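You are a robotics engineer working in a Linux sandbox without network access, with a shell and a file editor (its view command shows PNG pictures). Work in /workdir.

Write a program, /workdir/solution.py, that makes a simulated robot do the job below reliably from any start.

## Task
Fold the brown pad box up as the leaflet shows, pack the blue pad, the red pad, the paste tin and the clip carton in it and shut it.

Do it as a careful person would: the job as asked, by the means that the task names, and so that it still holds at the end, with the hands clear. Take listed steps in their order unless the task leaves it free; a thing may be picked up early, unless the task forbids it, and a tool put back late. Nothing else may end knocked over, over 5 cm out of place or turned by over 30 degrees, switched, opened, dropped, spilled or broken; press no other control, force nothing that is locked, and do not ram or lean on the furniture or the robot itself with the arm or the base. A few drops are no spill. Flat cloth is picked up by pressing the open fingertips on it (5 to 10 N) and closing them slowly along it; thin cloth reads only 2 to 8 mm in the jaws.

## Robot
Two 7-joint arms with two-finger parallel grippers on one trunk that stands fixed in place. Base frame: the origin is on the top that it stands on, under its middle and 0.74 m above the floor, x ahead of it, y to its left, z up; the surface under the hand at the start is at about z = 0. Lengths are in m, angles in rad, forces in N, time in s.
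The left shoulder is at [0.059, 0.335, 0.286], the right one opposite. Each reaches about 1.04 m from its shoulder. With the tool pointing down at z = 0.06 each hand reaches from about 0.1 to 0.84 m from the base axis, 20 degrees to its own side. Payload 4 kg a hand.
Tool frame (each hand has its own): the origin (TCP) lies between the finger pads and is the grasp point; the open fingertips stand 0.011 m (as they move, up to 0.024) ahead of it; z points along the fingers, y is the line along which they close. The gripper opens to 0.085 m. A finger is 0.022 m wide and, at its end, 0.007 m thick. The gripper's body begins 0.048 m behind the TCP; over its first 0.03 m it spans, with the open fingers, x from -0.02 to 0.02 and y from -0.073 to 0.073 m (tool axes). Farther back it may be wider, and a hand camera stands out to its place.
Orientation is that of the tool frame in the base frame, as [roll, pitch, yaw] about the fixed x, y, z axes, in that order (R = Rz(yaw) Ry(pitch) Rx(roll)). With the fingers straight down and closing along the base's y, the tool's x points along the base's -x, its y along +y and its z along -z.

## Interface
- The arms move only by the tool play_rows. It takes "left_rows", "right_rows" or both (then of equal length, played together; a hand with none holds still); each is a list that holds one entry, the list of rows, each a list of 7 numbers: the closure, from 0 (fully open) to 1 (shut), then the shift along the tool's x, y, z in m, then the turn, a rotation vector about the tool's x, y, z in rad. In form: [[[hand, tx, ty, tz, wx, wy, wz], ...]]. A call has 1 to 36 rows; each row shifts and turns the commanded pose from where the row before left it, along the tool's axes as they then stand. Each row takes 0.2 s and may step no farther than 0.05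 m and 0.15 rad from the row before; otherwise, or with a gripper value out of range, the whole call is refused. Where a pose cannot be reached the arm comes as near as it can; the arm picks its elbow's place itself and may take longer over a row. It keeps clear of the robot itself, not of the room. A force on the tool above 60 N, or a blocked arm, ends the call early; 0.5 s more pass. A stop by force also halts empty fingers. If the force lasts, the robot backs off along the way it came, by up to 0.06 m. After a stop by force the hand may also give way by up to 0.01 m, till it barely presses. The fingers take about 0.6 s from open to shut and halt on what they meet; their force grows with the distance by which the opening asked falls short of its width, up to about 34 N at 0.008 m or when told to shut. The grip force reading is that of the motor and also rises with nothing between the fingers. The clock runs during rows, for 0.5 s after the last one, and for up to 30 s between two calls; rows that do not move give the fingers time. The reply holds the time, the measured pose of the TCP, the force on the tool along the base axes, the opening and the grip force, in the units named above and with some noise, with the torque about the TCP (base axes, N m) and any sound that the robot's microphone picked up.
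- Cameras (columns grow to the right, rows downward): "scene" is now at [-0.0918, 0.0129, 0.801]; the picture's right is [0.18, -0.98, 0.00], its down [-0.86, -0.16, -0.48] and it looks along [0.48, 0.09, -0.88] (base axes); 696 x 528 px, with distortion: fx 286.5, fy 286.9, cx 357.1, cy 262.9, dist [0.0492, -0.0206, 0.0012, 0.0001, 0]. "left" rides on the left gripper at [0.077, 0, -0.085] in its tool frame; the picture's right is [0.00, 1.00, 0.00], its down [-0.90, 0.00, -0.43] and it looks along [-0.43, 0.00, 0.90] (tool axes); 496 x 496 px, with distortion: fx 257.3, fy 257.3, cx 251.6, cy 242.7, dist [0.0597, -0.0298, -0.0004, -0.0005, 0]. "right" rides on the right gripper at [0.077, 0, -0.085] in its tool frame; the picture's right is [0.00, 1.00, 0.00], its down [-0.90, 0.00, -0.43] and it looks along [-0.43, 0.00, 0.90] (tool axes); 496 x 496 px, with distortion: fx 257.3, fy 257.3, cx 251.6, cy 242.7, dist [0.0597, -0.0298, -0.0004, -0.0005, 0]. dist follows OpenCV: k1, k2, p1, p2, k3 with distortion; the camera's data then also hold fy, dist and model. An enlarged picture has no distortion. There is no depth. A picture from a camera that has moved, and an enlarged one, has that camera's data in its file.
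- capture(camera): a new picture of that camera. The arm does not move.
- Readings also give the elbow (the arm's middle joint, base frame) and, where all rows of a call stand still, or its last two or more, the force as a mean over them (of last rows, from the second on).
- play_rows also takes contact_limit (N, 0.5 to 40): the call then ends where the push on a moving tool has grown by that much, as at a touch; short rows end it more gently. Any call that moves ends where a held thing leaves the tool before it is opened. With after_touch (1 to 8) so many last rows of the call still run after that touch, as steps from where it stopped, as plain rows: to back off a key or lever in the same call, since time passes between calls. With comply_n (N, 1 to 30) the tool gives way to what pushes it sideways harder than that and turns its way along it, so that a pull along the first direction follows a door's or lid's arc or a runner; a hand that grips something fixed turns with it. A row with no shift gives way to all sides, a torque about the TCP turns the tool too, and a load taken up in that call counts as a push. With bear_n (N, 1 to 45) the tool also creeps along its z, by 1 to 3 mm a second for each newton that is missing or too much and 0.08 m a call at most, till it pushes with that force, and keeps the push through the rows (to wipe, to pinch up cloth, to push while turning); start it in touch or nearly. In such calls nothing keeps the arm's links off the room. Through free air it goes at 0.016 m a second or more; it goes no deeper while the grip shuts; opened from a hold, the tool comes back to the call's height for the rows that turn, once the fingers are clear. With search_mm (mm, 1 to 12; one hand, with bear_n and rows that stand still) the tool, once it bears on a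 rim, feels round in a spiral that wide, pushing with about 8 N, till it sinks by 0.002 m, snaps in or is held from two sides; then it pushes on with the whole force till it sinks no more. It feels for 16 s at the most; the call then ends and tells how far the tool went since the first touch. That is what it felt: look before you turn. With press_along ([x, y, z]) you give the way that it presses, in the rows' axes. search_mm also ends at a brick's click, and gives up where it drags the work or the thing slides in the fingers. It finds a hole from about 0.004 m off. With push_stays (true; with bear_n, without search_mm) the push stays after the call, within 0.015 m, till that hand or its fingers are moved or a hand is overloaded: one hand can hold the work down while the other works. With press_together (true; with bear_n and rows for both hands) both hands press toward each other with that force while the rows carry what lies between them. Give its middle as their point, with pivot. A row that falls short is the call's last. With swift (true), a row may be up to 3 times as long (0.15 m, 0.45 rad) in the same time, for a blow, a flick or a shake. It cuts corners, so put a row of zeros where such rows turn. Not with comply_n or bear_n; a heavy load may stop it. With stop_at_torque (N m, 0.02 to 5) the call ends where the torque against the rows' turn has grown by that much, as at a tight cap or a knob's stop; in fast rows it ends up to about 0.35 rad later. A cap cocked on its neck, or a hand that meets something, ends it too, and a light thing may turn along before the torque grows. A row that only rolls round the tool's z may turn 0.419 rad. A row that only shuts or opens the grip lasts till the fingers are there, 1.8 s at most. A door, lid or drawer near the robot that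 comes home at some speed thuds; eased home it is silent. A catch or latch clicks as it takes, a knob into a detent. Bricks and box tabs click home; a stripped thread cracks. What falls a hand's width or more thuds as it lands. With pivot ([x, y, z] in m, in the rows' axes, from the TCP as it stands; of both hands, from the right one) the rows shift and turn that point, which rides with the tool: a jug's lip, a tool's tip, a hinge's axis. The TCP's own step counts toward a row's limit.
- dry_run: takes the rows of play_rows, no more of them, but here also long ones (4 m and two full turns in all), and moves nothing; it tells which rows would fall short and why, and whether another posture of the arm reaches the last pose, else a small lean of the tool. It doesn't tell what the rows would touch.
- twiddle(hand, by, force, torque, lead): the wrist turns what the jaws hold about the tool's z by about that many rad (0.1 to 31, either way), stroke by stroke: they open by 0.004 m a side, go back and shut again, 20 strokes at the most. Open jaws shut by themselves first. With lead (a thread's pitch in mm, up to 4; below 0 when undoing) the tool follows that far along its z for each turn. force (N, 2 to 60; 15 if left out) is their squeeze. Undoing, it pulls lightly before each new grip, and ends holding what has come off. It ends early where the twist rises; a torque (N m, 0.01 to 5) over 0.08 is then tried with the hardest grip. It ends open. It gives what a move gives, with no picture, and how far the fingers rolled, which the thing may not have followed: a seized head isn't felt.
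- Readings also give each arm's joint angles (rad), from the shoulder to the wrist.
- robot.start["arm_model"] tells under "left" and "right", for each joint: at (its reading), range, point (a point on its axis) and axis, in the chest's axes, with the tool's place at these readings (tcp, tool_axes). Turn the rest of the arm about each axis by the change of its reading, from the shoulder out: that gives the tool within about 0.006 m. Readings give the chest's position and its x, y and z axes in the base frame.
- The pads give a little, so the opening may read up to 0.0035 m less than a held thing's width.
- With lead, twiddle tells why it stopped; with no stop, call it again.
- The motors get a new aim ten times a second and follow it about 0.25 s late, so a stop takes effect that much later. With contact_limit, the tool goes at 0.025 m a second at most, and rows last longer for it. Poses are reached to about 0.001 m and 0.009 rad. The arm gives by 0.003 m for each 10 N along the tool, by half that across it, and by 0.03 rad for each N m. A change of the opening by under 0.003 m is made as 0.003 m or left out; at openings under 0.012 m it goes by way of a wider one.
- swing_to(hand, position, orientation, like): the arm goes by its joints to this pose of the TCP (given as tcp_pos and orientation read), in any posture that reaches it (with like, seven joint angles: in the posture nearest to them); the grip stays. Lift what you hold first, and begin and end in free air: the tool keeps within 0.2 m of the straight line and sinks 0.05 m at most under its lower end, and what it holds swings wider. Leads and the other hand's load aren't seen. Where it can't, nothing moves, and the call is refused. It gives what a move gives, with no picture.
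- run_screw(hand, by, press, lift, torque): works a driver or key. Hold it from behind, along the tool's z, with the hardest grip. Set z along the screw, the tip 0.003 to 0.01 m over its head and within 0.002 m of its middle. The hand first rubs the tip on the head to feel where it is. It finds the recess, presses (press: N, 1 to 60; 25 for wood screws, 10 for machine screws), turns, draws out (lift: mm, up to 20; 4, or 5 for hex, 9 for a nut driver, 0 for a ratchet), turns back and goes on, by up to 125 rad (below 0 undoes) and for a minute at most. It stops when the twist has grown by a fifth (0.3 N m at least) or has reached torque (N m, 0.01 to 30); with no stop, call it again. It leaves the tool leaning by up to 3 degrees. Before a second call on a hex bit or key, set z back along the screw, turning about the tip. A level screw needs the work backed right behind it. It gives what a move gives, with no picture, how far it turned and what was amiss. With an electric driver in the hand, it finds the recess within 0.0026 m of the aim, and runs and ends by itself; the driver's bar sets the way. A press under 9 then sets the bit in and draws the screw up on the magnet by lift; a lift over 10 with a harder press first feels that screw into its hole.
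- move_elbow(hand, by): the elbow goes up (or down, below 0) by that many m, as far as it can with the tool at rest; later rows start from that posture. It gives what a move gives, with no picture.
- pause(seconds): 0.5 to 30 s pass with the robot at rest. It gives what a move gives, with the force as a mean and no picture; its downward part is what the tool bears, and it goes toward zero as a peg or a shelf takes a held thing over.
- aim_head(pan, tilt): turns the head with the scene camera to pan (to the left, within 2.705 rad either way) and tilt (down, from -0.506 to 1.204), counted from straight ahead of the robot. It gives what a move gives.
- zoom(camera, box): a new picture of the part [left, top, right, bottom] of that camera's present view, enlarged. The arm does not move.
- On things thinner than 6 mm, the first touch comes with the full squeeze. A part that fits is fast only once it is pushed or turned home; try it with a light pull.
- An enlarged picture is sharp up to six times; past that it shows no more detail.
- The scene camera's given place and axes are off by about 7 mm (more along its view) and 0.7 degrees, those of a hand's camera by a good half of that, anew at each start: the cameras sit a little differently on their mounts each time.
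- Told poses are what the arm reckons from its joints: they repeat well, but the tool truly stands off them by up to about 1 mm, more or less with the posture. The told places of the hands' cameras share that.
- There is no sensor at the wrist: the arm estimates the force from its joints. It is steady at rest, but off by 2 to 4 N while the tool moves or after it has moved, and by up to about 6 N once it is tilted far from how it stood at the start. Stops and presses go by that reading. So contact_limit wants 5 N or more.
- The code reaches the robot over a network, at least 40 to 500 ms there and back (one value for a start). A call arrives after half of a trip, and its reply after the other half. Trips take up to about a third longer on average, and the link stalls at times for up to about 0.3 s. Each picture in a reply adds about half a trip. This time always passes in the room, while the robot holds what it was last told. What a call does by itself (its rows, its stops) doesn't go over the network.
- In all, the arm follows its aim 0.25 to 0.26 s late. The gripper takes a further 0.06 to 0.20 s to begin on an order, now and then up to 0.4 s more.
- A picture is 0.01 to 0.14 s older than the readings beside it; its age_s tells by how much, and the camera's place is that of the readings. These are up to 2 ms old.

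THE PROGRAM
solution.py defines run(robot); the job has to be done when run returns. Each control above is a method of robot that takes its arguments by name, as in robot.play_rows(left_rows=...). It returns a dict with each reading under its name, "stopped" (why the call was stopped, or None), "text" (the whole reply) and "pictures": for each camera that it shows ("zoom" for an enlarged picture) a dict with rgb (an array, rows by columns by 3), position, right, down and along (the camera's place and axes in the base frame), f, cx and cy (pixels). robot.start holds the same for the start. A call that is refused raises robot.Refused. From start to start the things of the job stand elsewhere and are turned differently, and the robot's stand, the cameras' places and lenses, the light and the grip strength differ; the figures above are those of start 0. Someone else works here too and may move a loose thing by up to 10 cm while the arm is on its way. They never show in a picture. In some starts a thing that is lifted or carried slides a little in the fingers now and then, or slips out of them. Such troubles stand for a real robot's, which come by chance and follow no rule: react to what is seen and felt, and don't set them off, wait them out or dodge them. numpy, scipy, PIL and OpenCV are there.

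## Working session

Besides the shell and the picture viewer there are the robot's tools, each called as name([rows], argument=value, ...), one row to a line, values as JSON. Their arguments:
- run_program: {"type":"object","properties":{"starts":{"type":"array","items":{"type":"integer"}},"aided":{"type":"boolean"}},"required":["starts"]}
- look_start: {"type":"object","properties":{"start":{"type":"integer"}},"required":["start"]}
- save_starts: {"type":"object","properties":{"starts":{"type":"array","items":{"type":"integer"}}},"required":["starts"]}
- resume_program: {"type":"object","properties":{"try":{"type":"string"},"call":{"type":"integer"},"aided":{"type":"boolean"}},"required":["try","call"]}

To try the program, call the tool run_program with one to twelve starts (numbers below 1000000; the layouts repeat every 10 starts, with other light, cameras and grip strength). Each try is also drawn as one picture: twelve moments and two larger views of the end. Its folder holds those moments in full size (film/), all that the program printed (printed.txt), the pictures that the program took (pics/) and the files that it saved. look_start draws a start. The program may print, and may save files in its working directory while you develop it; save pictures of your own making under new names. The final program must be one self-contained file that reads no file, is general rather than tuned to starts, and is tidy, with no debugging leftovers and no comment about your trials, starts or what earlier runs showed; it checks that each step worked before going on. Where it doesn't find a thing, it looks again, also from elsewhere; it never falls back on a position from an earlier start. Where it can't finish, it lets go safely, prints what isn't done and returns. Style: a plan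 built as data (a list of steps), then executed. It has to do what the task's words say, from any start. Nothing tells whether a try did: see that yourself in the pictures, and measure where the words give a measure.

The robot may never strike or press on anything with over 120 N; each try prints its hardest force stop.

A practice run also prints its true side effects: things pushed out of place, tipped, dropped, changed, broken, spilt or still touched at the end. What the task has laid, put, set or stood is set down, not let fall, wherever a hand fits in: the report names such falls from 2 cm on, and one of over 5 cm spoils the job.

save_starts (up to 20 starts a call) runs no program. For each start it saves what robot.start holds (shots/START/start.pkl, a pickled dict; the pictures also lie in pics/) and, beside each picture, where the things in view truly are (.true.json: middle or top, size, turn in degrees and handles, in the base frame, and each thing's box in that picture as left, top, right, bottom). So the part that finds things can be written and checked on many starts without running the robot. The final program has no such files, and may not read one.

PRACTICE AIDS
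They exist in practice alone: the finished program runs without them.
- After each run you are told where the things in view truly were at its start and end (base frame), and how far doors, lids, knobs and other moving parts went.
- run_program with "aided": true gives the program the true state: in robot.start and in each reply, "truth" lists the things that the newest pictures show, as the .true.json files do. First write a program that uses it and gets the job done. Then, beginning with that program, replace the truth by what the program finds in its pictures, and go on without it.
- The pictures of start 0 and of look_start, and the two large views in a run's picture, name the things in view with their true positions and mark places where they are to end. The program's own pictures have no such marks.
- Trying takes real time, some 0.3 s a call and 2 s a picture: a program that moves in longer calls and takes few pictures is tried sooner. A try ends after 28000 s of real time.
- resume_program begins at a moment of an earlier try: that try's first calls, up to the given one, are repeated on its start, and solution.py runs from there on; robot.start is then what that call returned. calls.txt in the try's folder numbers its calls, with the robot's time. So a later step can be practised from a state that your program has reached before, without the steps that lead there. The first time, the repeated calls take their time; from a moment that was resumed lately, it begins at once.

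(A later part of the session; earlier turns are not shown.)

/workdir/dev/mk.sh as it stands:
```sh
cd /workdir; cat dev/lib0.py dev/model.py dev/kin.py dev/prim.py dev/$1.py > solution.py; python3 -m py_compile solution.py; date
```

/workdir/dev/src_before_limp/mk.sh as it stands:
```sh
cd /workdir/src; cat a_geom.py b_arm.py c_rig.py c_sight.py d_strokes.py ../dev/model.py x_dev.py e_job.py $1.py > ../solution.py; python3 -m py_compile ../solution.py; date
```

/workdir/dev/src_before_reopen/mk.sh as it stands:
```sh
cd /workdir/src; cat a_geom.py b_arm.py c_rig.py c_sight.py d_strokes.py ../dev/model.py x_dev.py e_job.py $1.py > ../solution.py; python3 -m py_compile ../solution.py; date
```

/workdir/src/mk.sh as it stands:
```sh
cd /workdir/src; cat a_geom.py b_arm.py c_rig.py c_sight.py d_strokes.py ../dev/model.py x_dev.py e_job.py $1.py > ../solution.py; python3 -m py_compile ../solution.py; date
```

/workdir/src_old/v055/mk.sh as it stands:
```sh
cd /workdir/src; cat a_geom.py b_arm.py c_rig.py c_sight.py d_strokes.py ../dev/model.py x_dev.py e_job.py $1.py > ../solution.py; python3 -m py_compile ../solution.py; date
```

resume_program(try="069_start200", call=630, aided=true)

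```text
start 200: the program ran to its end; ended at 1194 s after 118 calls; force stops 0; side effects: none; picture: runs/089_start200/film.png
truly, at the start (base frame, m): brown pad box middle [0.308, -0.007, 0.002], turned 77.0 degrees; blue pad middle [0.428, 0.268, 0.021], turned 95.0 degrees; brown pad box inside top [0.307, -0.006, 0.003], turned 77.0 degrees; red pad middle [0.351, 0.264, 0.021], turned 90.0 degrees; paste tin middle [0.272, 0.261, 0.023], turned 101.0 degrees; clip carton middle [0.197, 0.257, 0.023], turned 97.0 degrees; brown pad box front wall middle [0.392, -0.026, 0.002], turned to -0.0 degrees (shut 90.0, open 0.0); brown pad box wall top middle [0.416, -0.032, 0.002], turned to -0.0 degrees (shut 90.0, open 0.0); brown pad box inner wall middle [0.44, -0.038, 0.002], turned to -0.0 degrees (shut 90.0, open 0.0); brown pad box right front ear middle [0.426, 0.11, 0.002], turned to -0.0 degrees (shut 90.0, open 0.0); brown pad box right side middle [0.341, 0.13, 0.002], turned to 0.0 degrees (shut 90.0, open 0.0); brown pad box back wall middle [0.225, 0.013, 0.002], turned to -0.0 degrees (shut 90.0, open 0.0); brown pad box left front ear middle [0.362, -0.164, 0.002], turned to -0.0 degrees (shut 90.0, open 0.0); brown pad box left side middle [0.276, -0.143, 0.002], turned to 0.0 degrees (shut 90.0, open 0.0); brown pad box right back ear middle [0.258, 0.15, 0.002], turned to 0.0 degrees (shut 90.0, open 0.0); brown pad box left back ear middle [0.193, -0.124, 0.002], turned to 0.0 degrees (shut 90.0, open 0.0)
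truly, at the end (base frame, m): brown pad box middle [0.373, -0.149, 0.002], turned 45.0 degrees; brown pad box inside top [0.372, -0.148, 0.003], turned 45.0 degrees; brown pad box wall top middle [0.417, -0.192, 0.045], turned to 81.2 degrees (shut 90.0, open 0.0); brown pad box lid middle [0.368, -0.144, 0.047], turned to 91.0 degrees (shut 90.0, open 0.0); brown pad box lid flap middle [0.411, -0.186, 0.032], turned to 88.0 degrees (shut 90.0, open 0.0); brown pad box inner wall middle [0.414, -0.189, 0.025], turned to 97.7 degrees (shut 90.0, open 0.0); brown pad box front wall middle [0.419, -0.194, 0.023], turned to 89.4 degrees (shut 90.0, open 0.0); brown pad box left front ear middle [0.352, -0.258, 0.024], turned to 89.5 degrees (shut 90.0, open 0.0); brown pad box left lid wing middle [0.291, -0.227, 0.031], turned to 94.7 degrees (shut 90.0, open 0.0); brown pad box right front ear middle [0.482, -0.126, 0.024], turned to 89.5 degrees (shut 90.0, open 0.0); brown pad box left side middle [0.289, -0.234, 0.023], turned to 88.8 degrees (shut 90.0, open 0.0); brown pad box right lid wing middle [0.45, -0.066, 0.031], turned to 95.2 degrees (shut 90.0, open 0.0); brown pad box back wall middle [0.327, -0.103, 0.023], turned to 86.9 degrees (shut 90.0, open 0.0); brown pad box left back ear middle [0.263, -0.174, 0.023], turned to 89.3 degrees (shut 90.0, open 0.0); brown pad box right side middle [0.457, -0.064, 0.023], turned to 88.9 degrees (shut 90.0, open 0.0); pad kit board middle [0.312, 0.262, 0.006], turned 93.0 degrees
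truly, parts that move: brown pad box front wall turns from 90 (shut) to 0 (open) degrees: -0 at the start, -0 to 89.4 on the way, 89.4 at the end; brown pad box wall top turns from 90 (shut) to 0 (open) degrees: -0 at the start, -0 to 81.2 on the way, 81.2 at the end; brown pad box inner wall turns from 90 (shut) to 0 (open) degrees: -0 at the start, -0 to 98.1 on the way, 97.7 at the end; brown pad box right front ear turns from 90 (shut) to 0 (open) degrees: -0 at the start, -0 to 89.5 on the way, 89.5 at the end; brown pad box right side turns from 90 (shut) to 0 (open) degrees: 0 at the start, 0 to 89.2 on the way, 88.9 at the end; brown pad box back wall turns from 90 (shut) to 0 (open) degrees: -0 at the start, -0.1 to 90.6 on the way, 86.9 at the end; brown pad box left front ear turns from 90 (shut) to 0 (open) degrees: -0 at the start, -0 to 89.6 on the way, 89.5 at the end; brown pad box left side turns from 90 (shut) to 0 (open) degrees: 0 at the start, 0 to 88.8 on the way, 88.8 at the end
SEE 0.72 err [-1.6  0.7 -0.1] moved 0.001 | [47] 194 | [45] 198 | [45] 195 | [44] 199 #670
  REST    B7 L10 T47 lbe83 rbe81 | lag [0 0 0] F [0 2 1] w0 | 0.377 -0.153 -44 #670 1115s
  costs ['1.6', '1.6', '1.7']
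   left z[ 0.17  0.25 -0.95] x[-1.   0.  -0.2] 0 c0.6 right z[-0.5   0.22 -0.84] x[-0.  -1.  -0.3] 0 c0.9
  sett1798 B7 L10 T47 lbe83 rbe81 | lag [1 0 0] F [ 3  0 -2] w0 | 0.377 -0.153 -44 #678 1129s
  brin1810 B7 L10 T47 lbe83 rbe81 | lag [ 0 -1  0] F [0 1 1] w0 | 0.376 -0.152 -44 #681 1132s
  brin1815 B74 L52 T40 lbe83 rbe88 | lag [0 0 0] F [-1  1  0] w0 | 0.376 -0.152 -44 #682 1138s
  stan1870 B74 L52 T40 lbe83 rbe88 | lag [0 0 0] F [ 0  0 -1] w0 | 0.376 -0.152 -44 #683 1139s
  brin1818 B90 L60 T40 lbe83 rbe90 | lag [0 0 0] F [0 2 2] w0 | 0.376 -0.152 -44 #684 1142s
   SEE 0.71 err [2.6 1.7 0.2] moved 0.004 #687
  take1877 B88 L65 T54 lbe83 rbe89 | lag [0 0 0] F [1 0 0] w0 | 0.376 -0.152 -44 #688 1147s
  brin1823 B88 L65 T54 lbe83 rbe89 | lag [0 0 0] F [ 0  1 -1] w0 | 0.376 -0.152 -44 #689 1148s
  tuck1828 B88 L65 T54 lbe89 rbe89 | lag [-1 -1  0] F [0 1 2] w0 | 0.376 -0.152 -44 #690 1150s
  tuck1829 B91 L62 T58 lbe90 rbe90 | lag [-2 -1  0] F [-5  2  3] w0 | 0.377 -0.153 -44 #691 1152s
  fold1885 B90 L62 T73 lbe90 rbe90 | lag [2 0 0] F [ 4 -2  2] w0 | 0.377 -0.153 -44 #692 1153s
  fold1885 B90 L64 T84 lbe90 rbe90 | lag [2 0 1] F [ 5 -2  2] w0 | 0.377 -0.153 -44 #693 1154s
  fold1885 B88 L67 T94 lbe89 rbe89 | lag [4 0 1] F [ 6 -2  3] w0 | 0.377 -0.153 -44 #694 1155s
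  fold1885 B86 L73 T94 lbe89 rbe89 | lag [5 0 1] F [ 8 -1  3] w0 | 0.377 -0.153 -44 #695 1156s
  fold1885 B85 L77 T95 lbe89 rbe89 | lag [6 0 2] F [10  0  4] w0 | 0.377 -0.153 -44 #696 1157s
  fold1885 B86 L80 T98 lbe89 rbe89 | lag [7 0 2] F [10 -1  3] w0 | 0.377 -0.153 -44 #697 1158s
  tuck1834 B86 L81 T91 lbe89 rbe89 | lag [0 0 2] F [-2  3  5] w0 | 0.373 -0.149 -44 #699 1161s
  tuck1837 B87 L91 T88 lbe89 rbe89 | lag [2 0 4] F [4 2 6] w0 | 0.373 -0.149 -44 #701 1164s
  tuck1839 B87 L91 T88 lbe89 rbe89 | lag [ 0 -1  0] F [0 2 0] w0 | 0.373 -0.149 -45 #702 1167s
   SEE 0.75 err [1.7 1.9 0.8] moved 0.007 | [87, 92, 87, 103, 98] 340 | [87, 92, 54, 60, 98] 369 | [87, 93, 54, 103, 97] 362 | [87, 92, 55, 99, 94] 364 #707
  REST    B87 L91 T88 lbe89 rbe89 | lag [-1 -1 -1] F [0 1 2] w0 | 0.373 -0.149 -45 #707 1169s
   SEE 0.79 err [0.5 2.3 0.1] moved 0.001 #712
  END     F89 R81 I98 B87 L91 T88 lS89 rS89 lfe90 rfe90 lbe89 rbe89 lW95 rW95 | lag [0 0 0] F [0 1 0] w0 | 0.373 -0.149 -45 #712 1193s
```

```bash
cd /workdir; sh src/mk.sh m1; cat dev/sum.sh
```

```text
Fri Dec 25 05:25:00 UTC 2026
# sum.sh RUN : troubles of each start
for d in /workdir/runs/$1_start*; do echo "## ${d##*/}"; awk '/^== /{k=$2} /AGAIN|STOP|refused|^  the |no tow|Traceback|Error|>>/{print "[" k "]" substr($0,1,100)}' $d/printed.txt | grep -v "held thing\|as was asked\|touch\|click" | sed 's/  */ /g; s/row [0-9]*/row/g; s/it found no way there; nothing moved//' | uniq -c | sed 's/^ *//' | head -${2:-14}; done
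```

run_program(starts=[170,171,173,175,177,178], aided=true)

```text
start 170: the program ran to its end; ended at 938 s after 648 calls; force stops 0; side effects: none; picture: runs/090_start170/film.png
truly, at the start (base frame, m): brown pad box middle [0.308, -0.007, 0.002], turned 77.0 degrees; blue pad middle [0.428, 0.268, 0.021], turned 95.0 degrees; brown pad box inside top [0.307, -0.006, 0.003], turned 77.0 degrees; red pad middle [0.351, 0.264, 0.021], turned 90.0 degrees; paste tin middle [0.272, 0.261, 0.023], turned 101.0 degrees; clip carton middle [0.197, 0.257, 0.023], turned 97.0 degrees; brown pad box front wall middle [0.392, -0.026, 0.002], turned to -0.0 degrees (shut 90.0, open 0.0); brown pad box wall top middle [0.416, -0.032, 0.002], turned to -0.0 degrees (shut 90.0, open 0.0); brown pad box inner wall middle [0.44, -0.038, 0.002], turned to -0.0 degrees (shut 90.0, open 0.0); brown pad box right front ear middle [0.426, 0.11, 0.002], turned to -0.0 degrees (shut 90.0, open 0.0); brown pad box right side middle [0.341, 0.13, 0.002], turned to 0.0 degrees (shut 90.0, open 0.0); brown pad box back wall middle [0.225, 0.013, 0.002], turned to -0.0 degrees (shut 90.0, open 0.0); brown pad box left front ear middle [0.362, -0.164, 0.002], turned to -0.0 degrees (shut 90.0, open 0.0); brown pad box left side middle [0.276, -0.143, 0.002], turned to 0.0 degrees (shut 90.0, open 0.0); brown pad box right back ear middle [0.258, 0.15, 0.002], turned to 0.0 degrees (shut 90.0, open 0.0); brown pad box left back ear middle [0.193, -0.124, 0.002], turned to 0.0 degrees (shut 90.0, open 0.0)
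truly, at the end (base frame, m): brown pad box middle [0.394, -0.211, 0.002], turned 45.0 degrees; brown pad box left front ear middle [0.372, -0.319, 0.023], turned to 89.5 degrees (shut 90.0, open 0.0); brown pad box wall top middle [0.437, -0.255, 0.045], turned to 81.2 degrees (shut 90.0, open 0.0); brown pad box left lid wing middle [0.311, -0.288, 0.03], turned to 95.4 degrees (shut 90.0, open 0.0); brown pad box left side middle [0.31, -0.295, 0.023], turned to 89.4 degrees (shut 90.0, open 0.0); brown pad box lid flap middle [0.431, -0.249, 0.031], turned to 87.7 degrees (shut 90.0, open 0.0); brown pad box front wall middle [0.44, -0.257, 0.023], turned to 89.4 degrees (shut 90.0, open 0.0); brown pad box inner wall middle [0.435, -0.252, 0.025], turned to 97.7 degrees (shut 90.0, open 0.0); brown pad box lid middle [0.389, -0.206, 0.046], turned to 91.4 degrees (shut 90.0, open 0.0); brown pad box back wall middle [0.348, -0.165, 0.023], turned to 86.9 degrees (shut 90.0, open 0.0); brown pad box left back ear middle [0.284, -0.235, 0.023], turned to 89.3 degrees (shut 90.0, open 0.0); brown pad box right lid wing middle [0.471, -0.129, 0.03], turned to 95.4 degrees (shut 90.0, open 0.0); pad kit board middle [0.312, 0.262, 0.006], turned 93.0 degrees; brown pad box right side middle [0.479, -0.127, 0.023], turned to 89.1 degrees (shut 90.0, open 0.0); beige shorts middle [0.222, -0.629, 0.036], its own corners (two of the hem, then the upper outer ends) [[0.272, -0.641, 0.001], [0.266, -0.524, 0.001], [0.156, -0.511, 0.004], [0.134, -0.66, 0.002]], the middle of its top edge [0.202, -0.553, 0.001], 17% lying open
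truly, parts that move: brown pad box front wall turns from 90 (shut) to 0 (open) degrees: -0 at the start, -0 to 92.6 on the way, 89.4 at the end; brown pad box wall top turns from 90 (shut) to 0 (open) degrees: -0 at the start, -0.1 to 123.2 on the way, 81.2 at the end; brown pad box inner wall turns from 90 (shut) to 0 (open) degrees: -0 at the start, -7.1 to 108.9 on the way, 97.7 at the end; brown pad box right front ear turns from 90 (shut) to 0 (open) degrees: -0 at the start, -60.2 to 156.8 on the way, 89.5 at the end; brown pad box right side turns from 90 (shut) to 0 (open) degrees: 0 at the start, 0 to 156.1 on the way, 89.1 at the end; brown pad box back wall turns from 90 (shut) to 0 (open) degrees: -0 at the start, -0.2 to 90.6 on the way, 86.9 at the end; brown pad box left front ear turns from 90 (shut) to 0 (open) degrees: -0 at the start, -60.6 to 145.4 on the way, 89.5 at the end; brown pad box left side turns from 90 (shut) to 0 (open) degrees: 0 at the start, 0 to 157.2 on the way, 89.4 at the end
397 -0.215 -45 #629 892s
  fold1885 B90 L61 T101 | lag [3 0 2] F [ 8 -2  2] w0 | 0.397 -0.215 -45 #630 893s
  fold1885 B89 L66 T101 | lag [4 0 2] F [ 8 -2  4] w0 | 0.397 -0.215 -45 #631 894s
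  fold1885 B89 L70 T104 | lag [4 0 2] F [ 7 -2  3] w0 | 0.397 -0.215 -45 #632 895s
  fold1885 B88 L74 T106 | lag [4 0 2] F [ 8 -2  3] w0 | 0.397 -0.215 -45 #633 896s
  tuck1834 B86 L80 T91 | lag [0 0 3] F [-3  0  6] w0 | 0.394 -0.211 -45 #635 898s
  tuck1837 B87 L91 T88 | lag [2 0 3] F [1 0 5] w0 | 0.394 -0.211 -45 #637 901s
  tuck1839 B87 L91 T88 | lag [0 0 0] F [ 0 -2 -1] w0 | 0.394 -0.211 -45 #638 904s
   SEE 0.74 err [-1.   2.  -0.5] moved 0.008 | [88, 92, 87, 99, 96] 334 | [91, 87, 44, 99, 96] 323 | [90, 90, 55, 63, 96] 338 #643
  REST    B87 L91 T88 | lag [0 1 0] F [-1 -1  0] w0 | 0.394 -0.211 -44 #643 906s
   SEE 0.79 err [-1.8  1.2  0.6] moved 0.002 #648
  END     F89 R81 I98 B87 L91 T88 lS89 rS89 lfe90 rfe90 lbe89 rbe89 lW95 rW95 | lag [0 0 0] F [ 0  0 -1] w0 | 0.394 -0.211 -45 #648 937s
------------------------------------------------------------------------------------------------------------------------------------------------------------------------------------------------------------------------------------------------------------------------------------------------------------------------------------------------------------------------------------------------------------------------------------------------------------------------------------------------------------------------------------------------------------------------------------------------------------------------------------------------------------------------------------------------------------------------------------------------------------------------------------------------------------------------------------------------------------------------------------------------------------------------------------------------------------------------------------------------------------------------------------------------------------------------------------------------------------------------------------------------------------------------------------------------------------------------------------------------------------------------------------------------------------------------------------------------------------------------------------------------------------------------------------------------------------------------------------------------------------------------------------------------------------

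start 171: the program ran to its end; ended at 1043 s after 625 calls; force stops 0; side effects: none; picture: runs/090_start171/film.png
truly, at the start (base frame, m): brown pad box middle [0.333, -0.024, 0.002], turned 72.0 degrees; blue pad middle [0.421, 0.281, 0.021], turned 91.0 degrees; brown pad box inside top [0.332, -0.023, 0.003], turned 72.0 degrees; red pad middle [0.344, 0.281, 0.021], turned 86.0 degrees; paste tin middle [0.265, 0.282, 0.023], turned 97.0 degrees; clip carton middle [0.19, 0.283, 0.023], turned 93.0 degrees; brown pad box front wall middle [0.415, -0.05, 0.002], turned to -0.0 degrees (shut 90.0, open 0.0); brown pad box wall top middle [0.439, -0.058, 0.002], turned to -0.0 degrees (shut 90.0, open 0.0); brown pad box right side middle [0.376, 0.11, 0.002], turned to 0.0 degrees (shut 90.0, open 0.0); brown pad box right front ear middle [0.46, 0.083, 0.002], turned to -0.0 degrees (shut 90.0, open 0.0); brown pad box inner wall middle [0.462, -0.065, 0.002], turned to -0.0 degrees (shut 90.0, open 0.0); brown pad box back wall middle [0.252, 0.002, 0.002], turned to -0.0 degrees (shut 90.0, open 0.0); pad kit board middle [0.305, 0.282, 0.006], turned 89.0 degrees; brown pad box right back ear middle [0.295, 0.136, 0.002], turned to 0.0 degrees (shut 90.0, open 0.0); brown pad box left side middle [0.291, -0.158, 0.002], turned to 0.0 degrees (shut 90.0, open 0.0); brown pad box left front ear middle [0.374, -0.184, 0.002], turned to -0.0 degrees (shut 90.0, open 0.0)
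truly, at the end (base frame, m): brown pad box middle [0.393, -0.207, 0.002], turned 46.0 degrees; brown pad box left front ear middle [0.372, -0.316, 0.023], turned to 89.5 degrees (shut 90.0, open 0.0); brown pad box wall top middle [0.436, -0.25, 0.045], turned to 80.9 degrees (shut 90.0, open 0.0); brown pad box left lid wing middle [0.311, -0.285, 0.03], turned to 96.6 degrees (shut 90.0, open 0.0); brown pad box left side middle [0.309, -0.293, 0.023], turned to 89.5 degrees (shut 90.0, open 0.0); brown pad box lid flap middle [0.43, -0.244, 0.03], turned to 87.6 degrees (shut 90.0, open 0.0); brown pad box front wall middle [0.439, -0.252, 0.023], turned to 89.4 degrees (shut 90.0, open 0.0); brown pad box inner wall middle [0.434, -0.247, 0.025], turned to 98.0 degrees (shut 90.0, open 0.0); brown pad box lid middle [0.387, -0.202, 0.046], turned to 91.6 degrees (shut 90.0, open 0.0); brown pad box back wall middle [0.346, -0.162, 0.023], turned to 86.9 degrees (shut 90.0, open 0.0); brown pad box right lid wing middle [0.469, -0.124, 0.03], turned to 96.8 degrees (shut 90.0, open 0.0); brown pad box left back ear middle [0.283, -0.232, 0.023], turned to 89.3 degrees (shut 90.0, open 0.0); brown pad box right side middle [0.476, -0.122, 0.023], turned to 88.9 degrees (shut 90.0, open 0.0); pad kit board middle [0.305, 0.282, 0.006], turned 89.0 degrees; beige shorts middle [0.222, -0.629, 0.036], its own corners (two of the hem, then the upper outer ends) [[0.272, -0.641, 0.001], [0.266, -0.524, 0.001], [0.156, -0.511, 0.004], [0.134, -0.66, 0.002]], the middle of its top edge [0.202, -0.553, 0.001], 17% lying open
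truly, parts that move: brown pad box front wall turns from 90 (shut) to 0 (open) degrees: -0 at the start, -0 to 93.3 on the way, 89.4 at the end; brown pad box wall top turns from 90 (shut) to 0 (open) degrees: -0 at the start, -0.1 to 118.5 on the way, 80.9 at the end; brown pad box right side turns from 90 (shut) to 0 (open) degrees: 0 at the start, 0 to 149.6 on the way, 88.9 at the end; brown pad box right front ear turns from 90 (shut) to 0 (open) degrees: -0 at the start, -38.1 to 154.7 on the way, 89.5 at the end; brown pad box inner wall turns from 90 (shut) to 0 (open) degrees: -0 at the start, -7.2 to 108.4 on the way, 98 at the end; brown pad box back wall turns from 90 (shut) to 0 (open) degrees: -0 at the start, -0.2 to 90.6 on the way, 86.9 at the end; brown pad box right back ear turns from 90 (shut) to 0 (open) degrees: 0 at the start, -38.1 to 161.7 on the way, 89.4 at the end; brown pad box left side turns from 90 (shut) to 0 (open) degrees: 0 at the start, 0 to 157.2 on the way, 89.5 at the end
ag [2 0 1] F [7 0 2] w0 | 0.396 -0.211 -44 #606 997s
  fold1885 B89 L65 T97 | lag [3 0 1] F [ 8 -1  2] w0 | 0.396 -0.211 -44 #607 998s
  fold1885 B87 L70 T97 | lag [4 0 2] F [ 8 -2  1] w0 | 0.396 -0.211 -44 #608 999s
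  fold1885 B86 L75 T97 | lag [4 0 2] F [8 0 3] w0 | 0.396 -0.211 -44 #609 1000s
  fold1885 B85 L79 T97 | lag [5 1 2] F [9 0 2] w0 | 0.396 -0.211 -44 #610 1002s
  tuck1834 B86 L81 T92 | lag [0 0 3] F [-2  0  6] w0 | 0.393 -0.207 -44 #612 1004s
  tuck1837 B87 L91 T88 | lag [2 0 5] F [1 0 7] w0 | 0.393 -0.207 -44 #614 1008s
  tuck1839 B87 L92 T88 | lag [-1  0  0] F [0 0 0] w0 | 0.393 -0.207 -44 #615 1010s
   SEE 0.74 err [-0.1 -0.2 -1.4] moved 0.011 | [88, 92, 54, 57, 97] 334 | [88, 92, 55, 46, 97] 354 | [87, 93, 55, 105, 94] 331 | [87, 92, 55, 61, 94] 335 #620
  REST    B87 L92 T88 | lag [0 0 0] F [ 0 -1  2] w0 | 0.393 -0.207 -44 #620 1012s
  END     F89 R81 I98 B87 L92 T88 lS89 rS90 lfe90 rfe90 lbe89 rbe89 lW97 rW97 | lag [0 0 0] F [1 1 0] w0 | 0.393 -0.207 -45 #625 1042s
------------------------------------------------------------------------------------------------------------------------------------------------------------------------------------------------------------------------------------------------------------------------------------------------------------------------------------------------------------------------------------------------------------------------------------------------------------------------------------------------------------------------------------------------------------------------------------------------------------------------------------------------------------------------------------------------------------------------------------------------------------------------------------------------------------------------------------------------------------------------------------------------------------------------------------------------------------------------------------------------------------------------------------------------------------------------------------------------------------------------------------------------------------------------------------------------------------------------------------------------------------------------------------------------------------------------------------------------------------------------------------------------------------------------------------------------------------------------------------------------------------------------------------------------------------

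start 173: the program ran to its end; ended at 1700 s after 888 calls; force stops 0; side effects: none; picture: runs/090_start173/film.png
truly, at the start (base frame, m): brown pad box middle [0.077, -0.127, 0.002], turned 51.0 degrees; blue pad middle [0.344, -0.049, 0.021], turned 51.0 degrees; brown pad box inside top [0.075, -0.126, 0.003], turned 51.0 degrees; red pad middle [0.286, 0.001, 0.021], turned 46.0 degrees; paste tin middle [0.226, 0.053, 0.023], turned 57.0 degrees; clip carton middle [0.169, 0.102, 0.023], turned 53.0 degrees; pad kit board middle [0.256, 0.027, 0.006], turned 49.0 degrees; brown pad box right front ear middle [0.233, -0.073, 0.002], turned to -0.0 degrees (shut 90.0, open 0.0)
truly, at the end (base frame, m): brown pad box middle [-0.182, -0.225, 0.002], turned 90.0 degrees; brown pad box inside top [-0.184, -0.225, 0.003], turned 90.0 degrees; brown pad box lid middle [-0.189, -0.225, 0.043], turned to 94.5 degrees (shut 90.0, open 0.0); brown pad box back wall middle [-0.247, -0.225, 0.023], turned to 87.2 degrees (shut 90.0, open 0.0); brown pad box right back ear middle [-0.244, -0.131, 0.023], turned to 89.3 degrees (shut 90.0, open 0.0); brown pad box wall top middle [-0.121, -0.225, 0.045], turned to 81.1 degrees (shut 90.0, open 0.0); brown pad box left lid wing middle [-0.187, -0.339, 0.027], turned to 90.9 degrees (shut 90.0, open 0.0); brown pad box left side middle [-0.182, -0.344, 0.023], turned to 89.9 degrees (shut 90.0, open 0.0); brown pad box right lid wing middle [-0.187, -0.113, 0.027], turned to 97.3 degrees (shut 90.0, open 0.0); brown pad box lid flap middle [-0.13, -0.225, 0.024], turned to 85.0 degrees (shut 90.0, open 0.0); brown pad box inner wall middle [-0.125, -0.225, 0.025], turned to 97.9 degrees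 (shut 90.0, open 0.0); brown pad box right side middle [-0.183, -0.106, 0.023], turned to 89.6 degrees (shut 90.0, open 0.0); brown pad box front wall middle [-0.118, -0.225, 0.023], turned to 89.4 degrees (shut 90.0, open 0.0); pad kit board middle [0.256, 0.027, 0.006], turned 49.0 degrees; brown pad box right front ear middle [-0.122, -0.133, 0.023], turned to 89.5 degrees (shut 90.0, open 0.0); beige shorts middle [-0.429, -0.531, 0.036], its own corners (two of the hem, then the upper outer ends) [[-0.403, -0.575, 0.001], [-0.323, -0.488, 0.001], [-0.392, -0.401, 0.004], [-0.513, -0.491, 0.002]], the middle of its top edge [-0.39, -0.464, 0.001], 17% lying open
truly, parts that move: brown pad box right front ear turns from 90 (shut) to 0 (open) degrees: -0 at the start, -46 to 146.6 on the way, 89.5 at the end; brown pad box inner wall turns from 90 (shut) to 0 (open) degrees: -0 at the start, -6.3 to 109 on the way, 97.9 at the end; brown pad box wall top turns from 90 (shut) to 0 (open) degrees: -0 at the start, -0 to 122.1 on the way, 81.1 at the end; brown pad box front wall turns from 90 (shut) to 0 (open) degrees: -0 at the start, -0.1 to 93.3 on the way, 89.4 at the end; brown pad box left front ear turns from 90 (shut) to 0 (open) degrees: -0 at the start, -72.4 to 145.4 on the way, 89.5 at the end; brown pad box left side turns from 90 (shut) to 0 (open) degrees: 0 at the start, -0.1 to 159.3 on the way, 89.9 at the end; brown pad box right side turns from 90 (shut) to 0 (open) degrees: 0 at the start, 0 to 152.5 on the way, 89.6 at the end; brown pad box back wall turns from 90 (shut) to 0 (open) degrees: -0 at the start, -0.2 to 90.6 on the way, 87.2 at the end
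| -0.176 -0.225 0 #868 1648s
  fold1885 B90 L63 T85 | lag [3 0 1] F [3 0 2] w0 | -0.176 -0.225 0 #869 1650s
  fold1885 B88 L67 T96 | lag [4 0 1] F [6 2 3] w0 | -0.176 -0.225 0 #870 1651s
  fold1885 B86 L73 T96 | lag [5 0 0] F [7 2 4] w0 | -0.176 -0.225 0 #871 1652s
  fold1885 B85 L77 T97 | lag [6 0 1] F [8 2 4] w0 | -0.176 -0.225 0 #872 1654s
  fold1885 B86 L80 T100 | lag [6 0 1] F [9 2 3] w0 | -0.176 -0.225 0 #873 1655s
  tuck1834 B86 L82 T91 | lag [0 0 1] F [-1  2  3] w0 | -0.182 -0.225 0 #875 1658s
  tuck1837 B87 L94 T85 | lag [0 1 0] F [2 1 5] w0 | -0.182 -0.225 0 #877 1662s
  tuck1839 B87 L94 T85 | lag [-1  1 -1] F [ 1  1 -1] w0 | -0.182 -0.225 0 #878 1665s
   SEE 0.79 err [-1.5 -0.7  0.3] moved 0.009 | [90, 92, 65, 94, 39] 397 | [90, 92, 64, 94, 42] 389 #883
  REST    B87 L94 T85 | lag [-1  1 -1] F [ 0  0 -1] w0 | -0.182 -0.225 0 #883 1667s
  END     F89 R81 I98 B87 L94 T85 lS90 rS90 lfe90 rfe90 lbe89 rbe89 lW97 rW91 | lag [ 0 -1  0] F [-2  0  0] w0 | -0.182 -0.225 0 #888 1698s
---------------------------------------------------------------------------------------------------------------------------------------------------------------------------------------------------------------------------------------------------------------------------------------------------------------------------------------------------------------------------------------------------------------------------------------------------------------------------------------------------------------------------------------------------------------------------------------------------------------------------------------------------------------------------------------------------------------------------------------------------------------------------------------------------------------------------------------------------------------------------------------------------------------------------------------------------------------------------------------------------------------------------------------------------------------------------------------------------------------------------------------------------------------------------------------------------------------------------------------------------------------------------------------------------------------------------------------------------------------------------------------------------------------------------------------------------------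---------------------------------------------------------------------------------------------------

start 175: the program ran to its end; ended at 1351 s after 839 calls; force stops 0; side effects: none; picture: runs/090_start175/film.png
truly, at the start (base frame, m): brown pad box middle [0.047, -0.164, 0.002], turned 45.0 degrees; blue pad middle [0.316, -0.062, 0.021], turned 41.0 degrees; brown pad box inside top [0.046, -0.163, 0.003], turned 45.0 degrees; red pad middle [0.268, -0.002, 0.021], turned 36.0 degrees; paste tin middle [0.218, 0.059, 0.023], turned 47.0 degrees; clip carton middle [0.171, 0.118, 0.023], turned 43.0 degrees; pad kit board middle [0.243, 0.028, 0.006], turned 39.0 degrees; brown pad box right front ear middle [0.209, -0.127, 0.002], turned to -0.0 degrees (shut 90.0, open 0.0); brown pad box right side middle [0.147, -0.065, 0.002], turned to 0.0 degrees (shut 90.0, open 0.0); brown pad box inner wall middle [0.143, -0.26, 0.002], turned to -0.0 degrees (shut 90.0, open 0.0); brown pad box wall top middle [0.125, -0.243, 0.002], turned to -0.0 degrees (shut 90.0, open 0.0); brown pad box right back ear middle [0.087, -0.005, 0.002], turned to 0.0 degrees (shut 90.0, open 0.0)
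truly, at the end (base frame, m): brown pad box middle [-0.178, -0.225, 0.002], turned 91.0 degrees; brown pad box inside top [-0.18, -0.225, 0.003], turned 91.0 degrees; beige shorts middle [-0.429, -0.531, 0.036], its own corners (two of the hem, then the upper outer ends) [[-0.403, -0.575, 0.001], [-0.323, -0.488, 0.001], [-0.392, -0.401, 0.004], [-0.513, -0.491, 0.002]], the middle of its top edge [-0.39, -0.464, 0.001], 17% lying open; pad kit board middle [0.243, 0.028, 0.006], turned 39.0 degrees; brown pad box left lid wing middle [-0.181, -0.339, 0.027], turned to 92.8 degrees (shut 90.0, open 0.0); brown pad box left side middle [-0.177, -0.345, 0.023], turned to 89.3 degrees (shut 90.0, open 0.0); brown pad box right front ear middle [-0.118, -0.133, 0.023], turned to 89.5 degrees (shut 90.0, open 0.0); brown pad box wall top middle [-0.117, -0.225, 0.045], turned to 81.6 degrees (shut 90.0, open 0.0); brown pad box lid middle [-0.185, -0.225, 0.043], turned to 94.1 degrees (shut 90.0, open 0.0); brown pad box front wall middle [-0.114, -0.225, 0.023], turned to 89.4 degrees (shut 90.0, open 0.0); brown pad box right side middle [-0.179, -0.106, 0.023], turned to 89.8 degrees (shut 90.0, open 0.0); brown pad box inner wall middle [-0.121, -0.225, 0.025], turned to 97.3 degrees (shut 90.0, open 0.0); brown pad box right lid wing middle [-0.184, -0.112, 0.027], turned to 95.1 degrees (shut 90.0, open 0.0); brown pad box back wall middle [-0.243, -0.226, 0.023], turned to 87.2 degrees (shut 90.0, open 0.0); brown pad box lid flap middle [-0.125, -0.225, 0.025], turned to 85.4 degrees (shut 90.0, open 0.0)
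truly, parts that move: brown pad box right front ear turns from 90 (shut) to 0 (open) degrees: -0 at the start, -45.9 to 147.1 on the way, 89.5 at the end; brown pad box right side turns from 90 (shut) to 0 (open) degrees: 0 at the start, 0 to 152.9 on the way, 89.8 at the end; brown pad box inner wall turns from 90 (shut) to 0 (open) degrees: -0 at the start, -7.2 to 108.6 on the way, 97.3 at the end; brown pad box wall top turns from 90 (shut) to 0 (open) degrees: -0 at the start, -0 to 122.6 on the way, 81.6 at the end; brown pad box right back ear turns from 90 (shut) to 0 (open) degrees: 0 at the start, -52.6 to 162.9 on the way, 89.3 at the end; brown pad box back wall turns from 90 (shut) to 0 (open) degrees: -0 at the start, -0.2 to 90.6 on the way, 87.2 at the end; brown pad box lid turns from 90 (shut) to 0 (open) degrees: -0 at the start, -0.2 to 94.1 on the way, 94.1 at the end; brown pad box left back ear turns from 90 (shut) to 0 (open) degrees: 0 at the start, -68.2 to 161.1 on the way, 89.4 at the end
 | -0.172 -0.225 -1 #819 1304s
  fold1885 B88 L67 T94 | lag [4 0 1] F [6 1 4] w0 | -0.172 -0.225 -1 #820 1305s
  fold1885 B85 L74 T96 | lag [5 0 1] F [7 1 4] w0 | -0.172 -0.225 -1 #821 1306s
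  fold1885 B85 L78 T96 | lag [6 0 0] F [8 2 5] w0 | -0.172 -0.225 -1 #822 1307s
  fold1885 B86 L80 T100 | lag [7 0 1] F [8 2 6] w0 | -0.172 -0.225 -1 #823 1308s
  tuck1834 B86 L83 T91 | lag [0 1 1] F [-2  2  5] w0 | -0.178 -0.225 1 #825 1311s
  tuck1837 B87 L94 T86 | lag [0 1 2] F [0 0 6] w0 | -0.178 -0.225 1 #827 1314s
  tuck1839 B87 L94 T85 | lag [0 0 0] F [-1 -1  2] w0 | -0.178 -0.225 1 #828 1317s
   SEE 0.79 err [-0.5 -0.2 -0.3] moved 0.011 | [90, 92, 87, 102, 99] 437 | [91, 91, 66, 92, 59] 442 | [91, 91, 66, 82, 62] 449 | [91, 90, 67, 92, 58] 431 | [91, 92, 65, 92, 63] 442 #833
  REST    B87 L94 T85 | lag [0 0 0] F [-2  0  2] w0 | -0.178 -0.225 1 #833 1319s
  END     F89 R82 I97 B87 L94 T85 lS90 rS89 lfe90 rfe90 lbe89 rbe89 lW95 rW93 | lag [0 0 0] F [-3 -2  0] w0 | -0.178 -0.225 0 #839 1350s
------------------------------------------------------------------------------------------------------------------------------------------------------------------------------------------------------------------------------------------------------------------------------------------------------------------------------------------------------------------------------------------------------------------------------------------------------------------------------------------------------------------------------------------------------------------------------------------------------------------------------------------------------------------------------------------------------------------------------------------------------------------------------------------------------------------------------------------------------------------------------------------------------------------------------------------------------------------------------------------------------------------------------------------------------------------------------------------------------------------------------------------------------------------------------------------------------------------------------------------------------------------------------------------------------------------------------------------------------------------------------------------------------------------------------------------------------------------------------------------------------------------------------------------------------------

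start 177: the program ran to its end; ended at 1282 s after 874 calls; force stops 0; side effects: none; picture: runs/090_start177/film.png
truly, at the start (base frame, m): brown pad box middle [0.021, -0.182, 0.002], turned 43.0 degrees; blue pad middle [0.354, -0.043, 0.021], turned 50.0 degrees; brown pad box inside top [0.02, -0.181, 0.003], turned 43.0 degrees; red pad middle [0.297, 0.009, 0.021], turned 45.0 degrees; paste tin middle [0.238, 0.062, 0.023], turned 56.0 degrees; clip carton middle [0.183, 0.113, 0.023], turned 52.0 degrees; pad kit board middle [0.268, 0.035, 0.006], turned 48.0 degrees; brown pad box right front ear middle [0.184, -0.151, 0.002], turned to -0.0 degrees (shut 90.0, open 0.0); brown pad box right side middle [0.125, -0.087, 0.002], turned to 0.0 degrees (shut 90.0, open 0.0); brown pad box right back ear middle [0.067, -0.024, 0.002], turned to 0.0 degrees (shut 90.0, open 0.0); brown pad box right lid wing middle [0.003, 0.031, 0.002], turned to 0.0 degrees (shut 90.0, open 0.0)
truly, at the end (base frame, m): brown pad box middle [-0.178, -0.226, 0.002], turned 90.0 degrees; brown pad box inside top [-0.18, -0.226, 0.003], turned 90.0 degrees; beige shorts middle [-0.429, -0.531, 0.036], its own corners (two of the hem, then the upper outer ends) [[-0.403, -0.575, 0.001], [-0.323, -0.488, 0.001], [-0.392, -0.401, 0.004], [-0.513, -0.491, 0.002]], the middle of its top edge [-0.39, -0.464, 0.001], 17% lying open; brown pad box left lid wing middle [-0.183, -0.34, 0.027], turned to 91.4 degrees (shut 90.0, open 0.0); brown pad box left side middle [-0.178, -0.345, 0.023], turned to 89.3 degrees (shut 90.0, open 0.0); pad kit board middle [0.268, 0.035, 0.006], turned 48.0 degrees; brown pad box right front ear middle [-0.118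, -0.133, 0.023], turned to 89.5 degrees (shut 90.0, open 0.0); brown pad box wall top middle [-0.117, -0.225, 0.045], turned to 81.4 degrees (shut 90.0, open 0.0); brown pad box lid middle [-0.185, -0.226, 0.043], turned to 93.9 degrees (shut 90.0, open 0.0); brown pad box front wall middle [-0.114, -0.225, 0.023], turned to 89.4 degrees (shut 90.0, open 0.0); brown pad box right side middle [-0.179, -0.106, 0.023], turned to 89.3 degrees (shut 90.0, open 0.0); brown pad box inner wall middle [-0.121, -0.225, 0.025], turned to 97.6 degrees (shut 90.0, open 0.0); brown pad box right lid wing middle [-0.183, -0.112, 0.027], turned to 94.6 degrees (shut 90.0, open 0.0); brown pad box back wall middle [-0.244, -0.226, 0.023], turned to 87.1 degrees (shut 90.0, open 0.0); brown pad box lid flap middle [-0.126, -0.225, 0.025], turned to 85.6 degrees (shut 90.0, open 0.0)
truly, parts that move: brown pad box right front ear turns from 90 (shut) to 0 (open) degrees: -0 at the start, -46 to 145.8 on the way, 89.5 at the end; brown pad box right side turns from 90 (shut) to 0 (open) degrees: 0 at the start, 0 to 152.7 on the way, 89.3 at the end; brown pad box right back ear turns from 90 (shut) to 0 (open) degrees: 0 at the start, -51.7 to 162.9 on the way, 89.6 at the end; brown pad box right lid wing turns from 90 (shut) to 0 (open) degrees: 0 at the start, 0 to 172 on the way, 94.6 at the end; brown pad box back wall turns from 90 (shut) to 0 (open) degrees: -0 at the start, -0.2 to 90.6 on the way, 87.1 at the end; brown pad box lid turns from 90 (shut) to 0 (open) degrees: -0 at the start, -4.2 to 93.9 on the way, 93.9 at the end; brown pad box left back ear turns from 90 (shut) to 0 (open) degrees: 0 at the start, -50.8 to 161.5 on the way, 89.4 at the end; brown pad box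 left side turns from 90 (shut) to 0 (open) degrees: 0 at the start, -0.1 to 153.3 on the way, 89.3 at the end
 lag [2 0 1] F [1 0 3] w0 | -0.173 -0.225 0 #855 1238s
  fold1885 B90 L64 T98 | lag [3 0 1] F [6 2 4] w0 | -0.173 -0.225 0 #856 1239s
  fold1885 B89 L68 T100 | lag [5 0 1] F [6 3 4] w0 | -0.173 -0.225 0 #857 1240s
  fold1885 B88 L73 T106 | lag [5 0 1] F [7 3 3] w0 | -0.173 -0.225 0 #858 1241s
  fold1885 B88 L77 T107 | lag [ 5 -1  1] F [6 2 4] w0 | -0.174 -0.225 0 #859 1242s
  tuck1834 B86 L84 T91 | lag [0 0 2] F [-2 -2  6] w0 | -0.178 -0.226 0 #861 1245s
  tuck1837 B87 L94 T86 | lag [1 0 1] F [ 0 -2  9] w0 | -0.178 -0.226 0 #863 1248s
  tuck1839 B87 L94 T86 | lag [0 0 0] F [ 1 -2 -1] w0 | -0.178 -0.226 0 #864 1250s
   SEE 0.80 err [-1.1  0.4  0.2] moved 0.007 | [90, 91, 67, 81, 45] 410 | [89, 92, 65, 81, 45] 405 | [89, 92, 66, 90, 45] 400 | [90, 91, 66, 93, 45] 409 #869
  REST    B87 L94 T86 | lag [0 0 0] F [-1  0  0] w0 | -0.178 -0.226 0 #869 1252s
  END     F89 R81 I98 B87 L94 T86 lS89 rS89 lfe90 rfe90 lbe90 rbe89 lW95 rW91 | lag [0 0 0] F [-2  0 -2] w0 | -0.178 -0.226 0 #874 1281s
------------------------------------------------------------------------------------------------------------------------------------------------------------------------------------------------------------------------------------------------------------------------------------------------------------------------------------------------------------------------------------------------------------------------------------------------------------------------------------------------------------------------------------------------------------------------------------------------------------------------------------------------------------------------------------------------------------------------------------------------------------------------------------------------------------------------------------------------------------------------------------------------------------------------------------------------------------------------------------------------------------------------------------------------------------------------------------------------------------------------------------------------------------------------------------------------------------------------------------------------------------------------------------------------------------------------------------------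------------------------------------------------------------------------------------------------------------------------------------------------------------------------------------------------------------------

start 178: the program ran to its end; ended at 1963 s after 1217 calls; force stops 0; side effects: none; picture: runs/090_start178/film.png
truly, at the start (base frame, m): brown pad box middle [0.072, -0.135, 0.002], turned 48.0 degrees; blue pad middle [0.359, -0.025, 0.021], turned 52.0 degrees; brown pad box inside top [0.071, -0.134, 0.003], turned 48.0 degrees; red pad middle [0.3, 0.024, 0.021], turned 47.0 degrees; paste tin middle [0.239, 0.075, 0.023], turned 58.0 degrees; clip carton middle [0.181, 0.123, 0.023], turned 54.0 degrees; pad kit board middle [0.27, 0.05, 0.006], turned 50.0 degrees; brown pad box inner wall middle [0.172, -0.226, 0.002], turned to -0.0 degrees (shut 90.0, open 0.0); brown pad box right front ear middle [0.232, -0.09, 0.002], turned to -0.0 degrees (shut 90.0, open 0.0); brown pad box wall top middle [0.154, -0.209, 0.002], turned to -0.0 degrees (shut 90.0, open 0.0)
truly, at the end (base frame, m): brown pad box middle [-0.269, -0.222, 0.002], turned -76.0 degrees; brown pad box inside top [-0.268, -0.221, 0.003], turned -76.0 degrees; beige shorts middle [-0.429, -0.531, 0.036], its own corners (two of the hem, then the upper outer ends) [[-0.403, -0.575, 0.001], [-0.323, -0.488, 0.001], [-0.392, -0.401, 0.004], [-0.513, -0.491, 0.002]], the middle of its top edge [-0.39, -0.464, 0.001], 17% lying open; brown pad box right lid wing middle [-0.238, -0.33, 0.037], turned to 96.0 degrees (shut 90.0, open 0.0); brown pad box right side middle [-0.24, -0.337, 0.023], turned to 88.9 degrees (shut 90.0, open 0.0); pad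 kit board middle [0.27, 0.05, 0.006], turned 50.0 degrees; brown pad box wall top middle [-0.328, -0.237, 0.045], turned to 80.8 degrees (shut 90.0, open 0.0); brown pad box lid middle [-0.261, -0.22, 0.052], turned to 86.2 degrees (shut 90.0, open 0.0); brown pad box lid flap middle [-0.32, -0.235, 0.043], turned to 90.6 degrees (shut 90.0, open 0.0); brown pad box inner wall middle [-0.325, -0.236, 0.025], turned to 98.1 degrees (shut 90.0, open 0.0); brown pad box front wall middle [-0.332, -0.238, 0.023], turned to 89.4 degrees (shut 90.0, open 0.0); brown pad box back wall middle [-0.206, -0.206, 0.023], turned to 86.4 degrees (shut 90.0, open 0.0)
truly, parts that move: brown pad box inner wall turns from 90 (shut) to 0 (open) degrees: -0 at the start, -5.2 to 109.7 on the way, 98.1 at the end; brown pad box right front ear turns from 90 (shut) to 0 (open) degrees: -0 at the start, -45.4 to 146.9 on the way, 89.5 at the end; brown pad box wall top turns from 90 (shut) to 0 (open) degrees: -0 at the start, -0 to 123.1 on the way, 80.8 at the end; brown pad box right side turns from 90 (shut) to 0 (open) degrees: 0 at the start, 0 to 152.8 on the way, 88.9 at the end; brown pad box front wall turns from 90 (shut) to 0 (open) degrees: -0 at the start, -0 to 93.8 on the way, 89.4 at the end; brown pad box right back ear turns from 90 (shut) to 0 (open) degrees: 0 at the start, -52.3 to 161.4 on the way, 89.2 at the end; brown pad box back wall turns from 90 (shut) to 0 (open) degrees: -0 at the start, -0.2 to 90.6 on the way, 86.4 at the end; brown pad box right lid wing turns from 90 (shut) to 0 (open) degrees: 0 at the start, 0 to 172 on the way, 96 at the end
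166 #1192 1884s
  fold1885 B86 L75 T97 | lag [3 1 2] F [ 8 -1  5] w0 | -0.273 -0.223 -166 #1193 1885s
  fold1885 B86 L79 T97 | lag [4 1 2] F [ 9 -1  6] w0 | -0.273 -0.223 -166 #1194 1886s
  tuck1834 B86 L82 T92 | lag [0 0 2] F [-3  0  2] w0 | -0.269 -0.222 -166 #1196 1888s
  tuck1837 B86 L86 T91 | lag [ 1  0 10] F [-3 -1 12] w0 | -0.269 -0.222 -166 #1198 1891s
  tuck1839 B86 L86 T91 | lag [0 0 0] F [-1  1 -4] w0 | -0.269 -0.222 -166 #1199 1894s
   SEE 0.73 err [ 0.  -0.1 -0.1] moved 0.004 | [88, 85, 66, 52, 90] 259 | [87, 87, 109, 106, 90] 249 | [87, 87, 64, 51, 89] 272 | [86, 87, 48, 51, 89] 247 #1204
   SEE 0.75 err [-1.8 -0.4 -0.4] moved 0.003 | [89, 88, 59, 107, 89] 285 | [89, 87, 60, 109, 89] 283 | [89, 88, 59, 105, 89] 292 | [88, 87, 54, 107, 90] 266 #1214
  REST    B86 L86 T91 | lag [0 0 0] F [ 0  3 -2] w0 | -0.269 -0.222 -165 #1214 1938s
  END     F89 R81 I98 B86 L86 T91 lS89 rS89 lfe90 rfe90 lbe89 rbe89 lW96 rW95 | lag [0 0 0] F [ 0  3 -2] w0 | -0.269 -0.222 -165 #1217 1938s
---------------------------------------------------------------------------------------------------------------------------------------------------------------------------------------------------------------------------------------------------------------------------------------------------------------------------------------------------------------------------------------------------------------------------------------------------------------------------------------------------------------------------------------------------------------------------------------------------------------------------------------------------------------------------------------------------------------------------------------------------------------------------------------------------------------------------------------------------------------------------------------------------------------------------------------------------------------------------------------------------------------------------------------------------------------------------------------------------------------------------------------------------------------------------------------------------------------------------------------------------------------------------------------------------------------------------------------------------------------------------------------------------------------------------------------------------------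---------------------------------------------------------------------------------------------------
```

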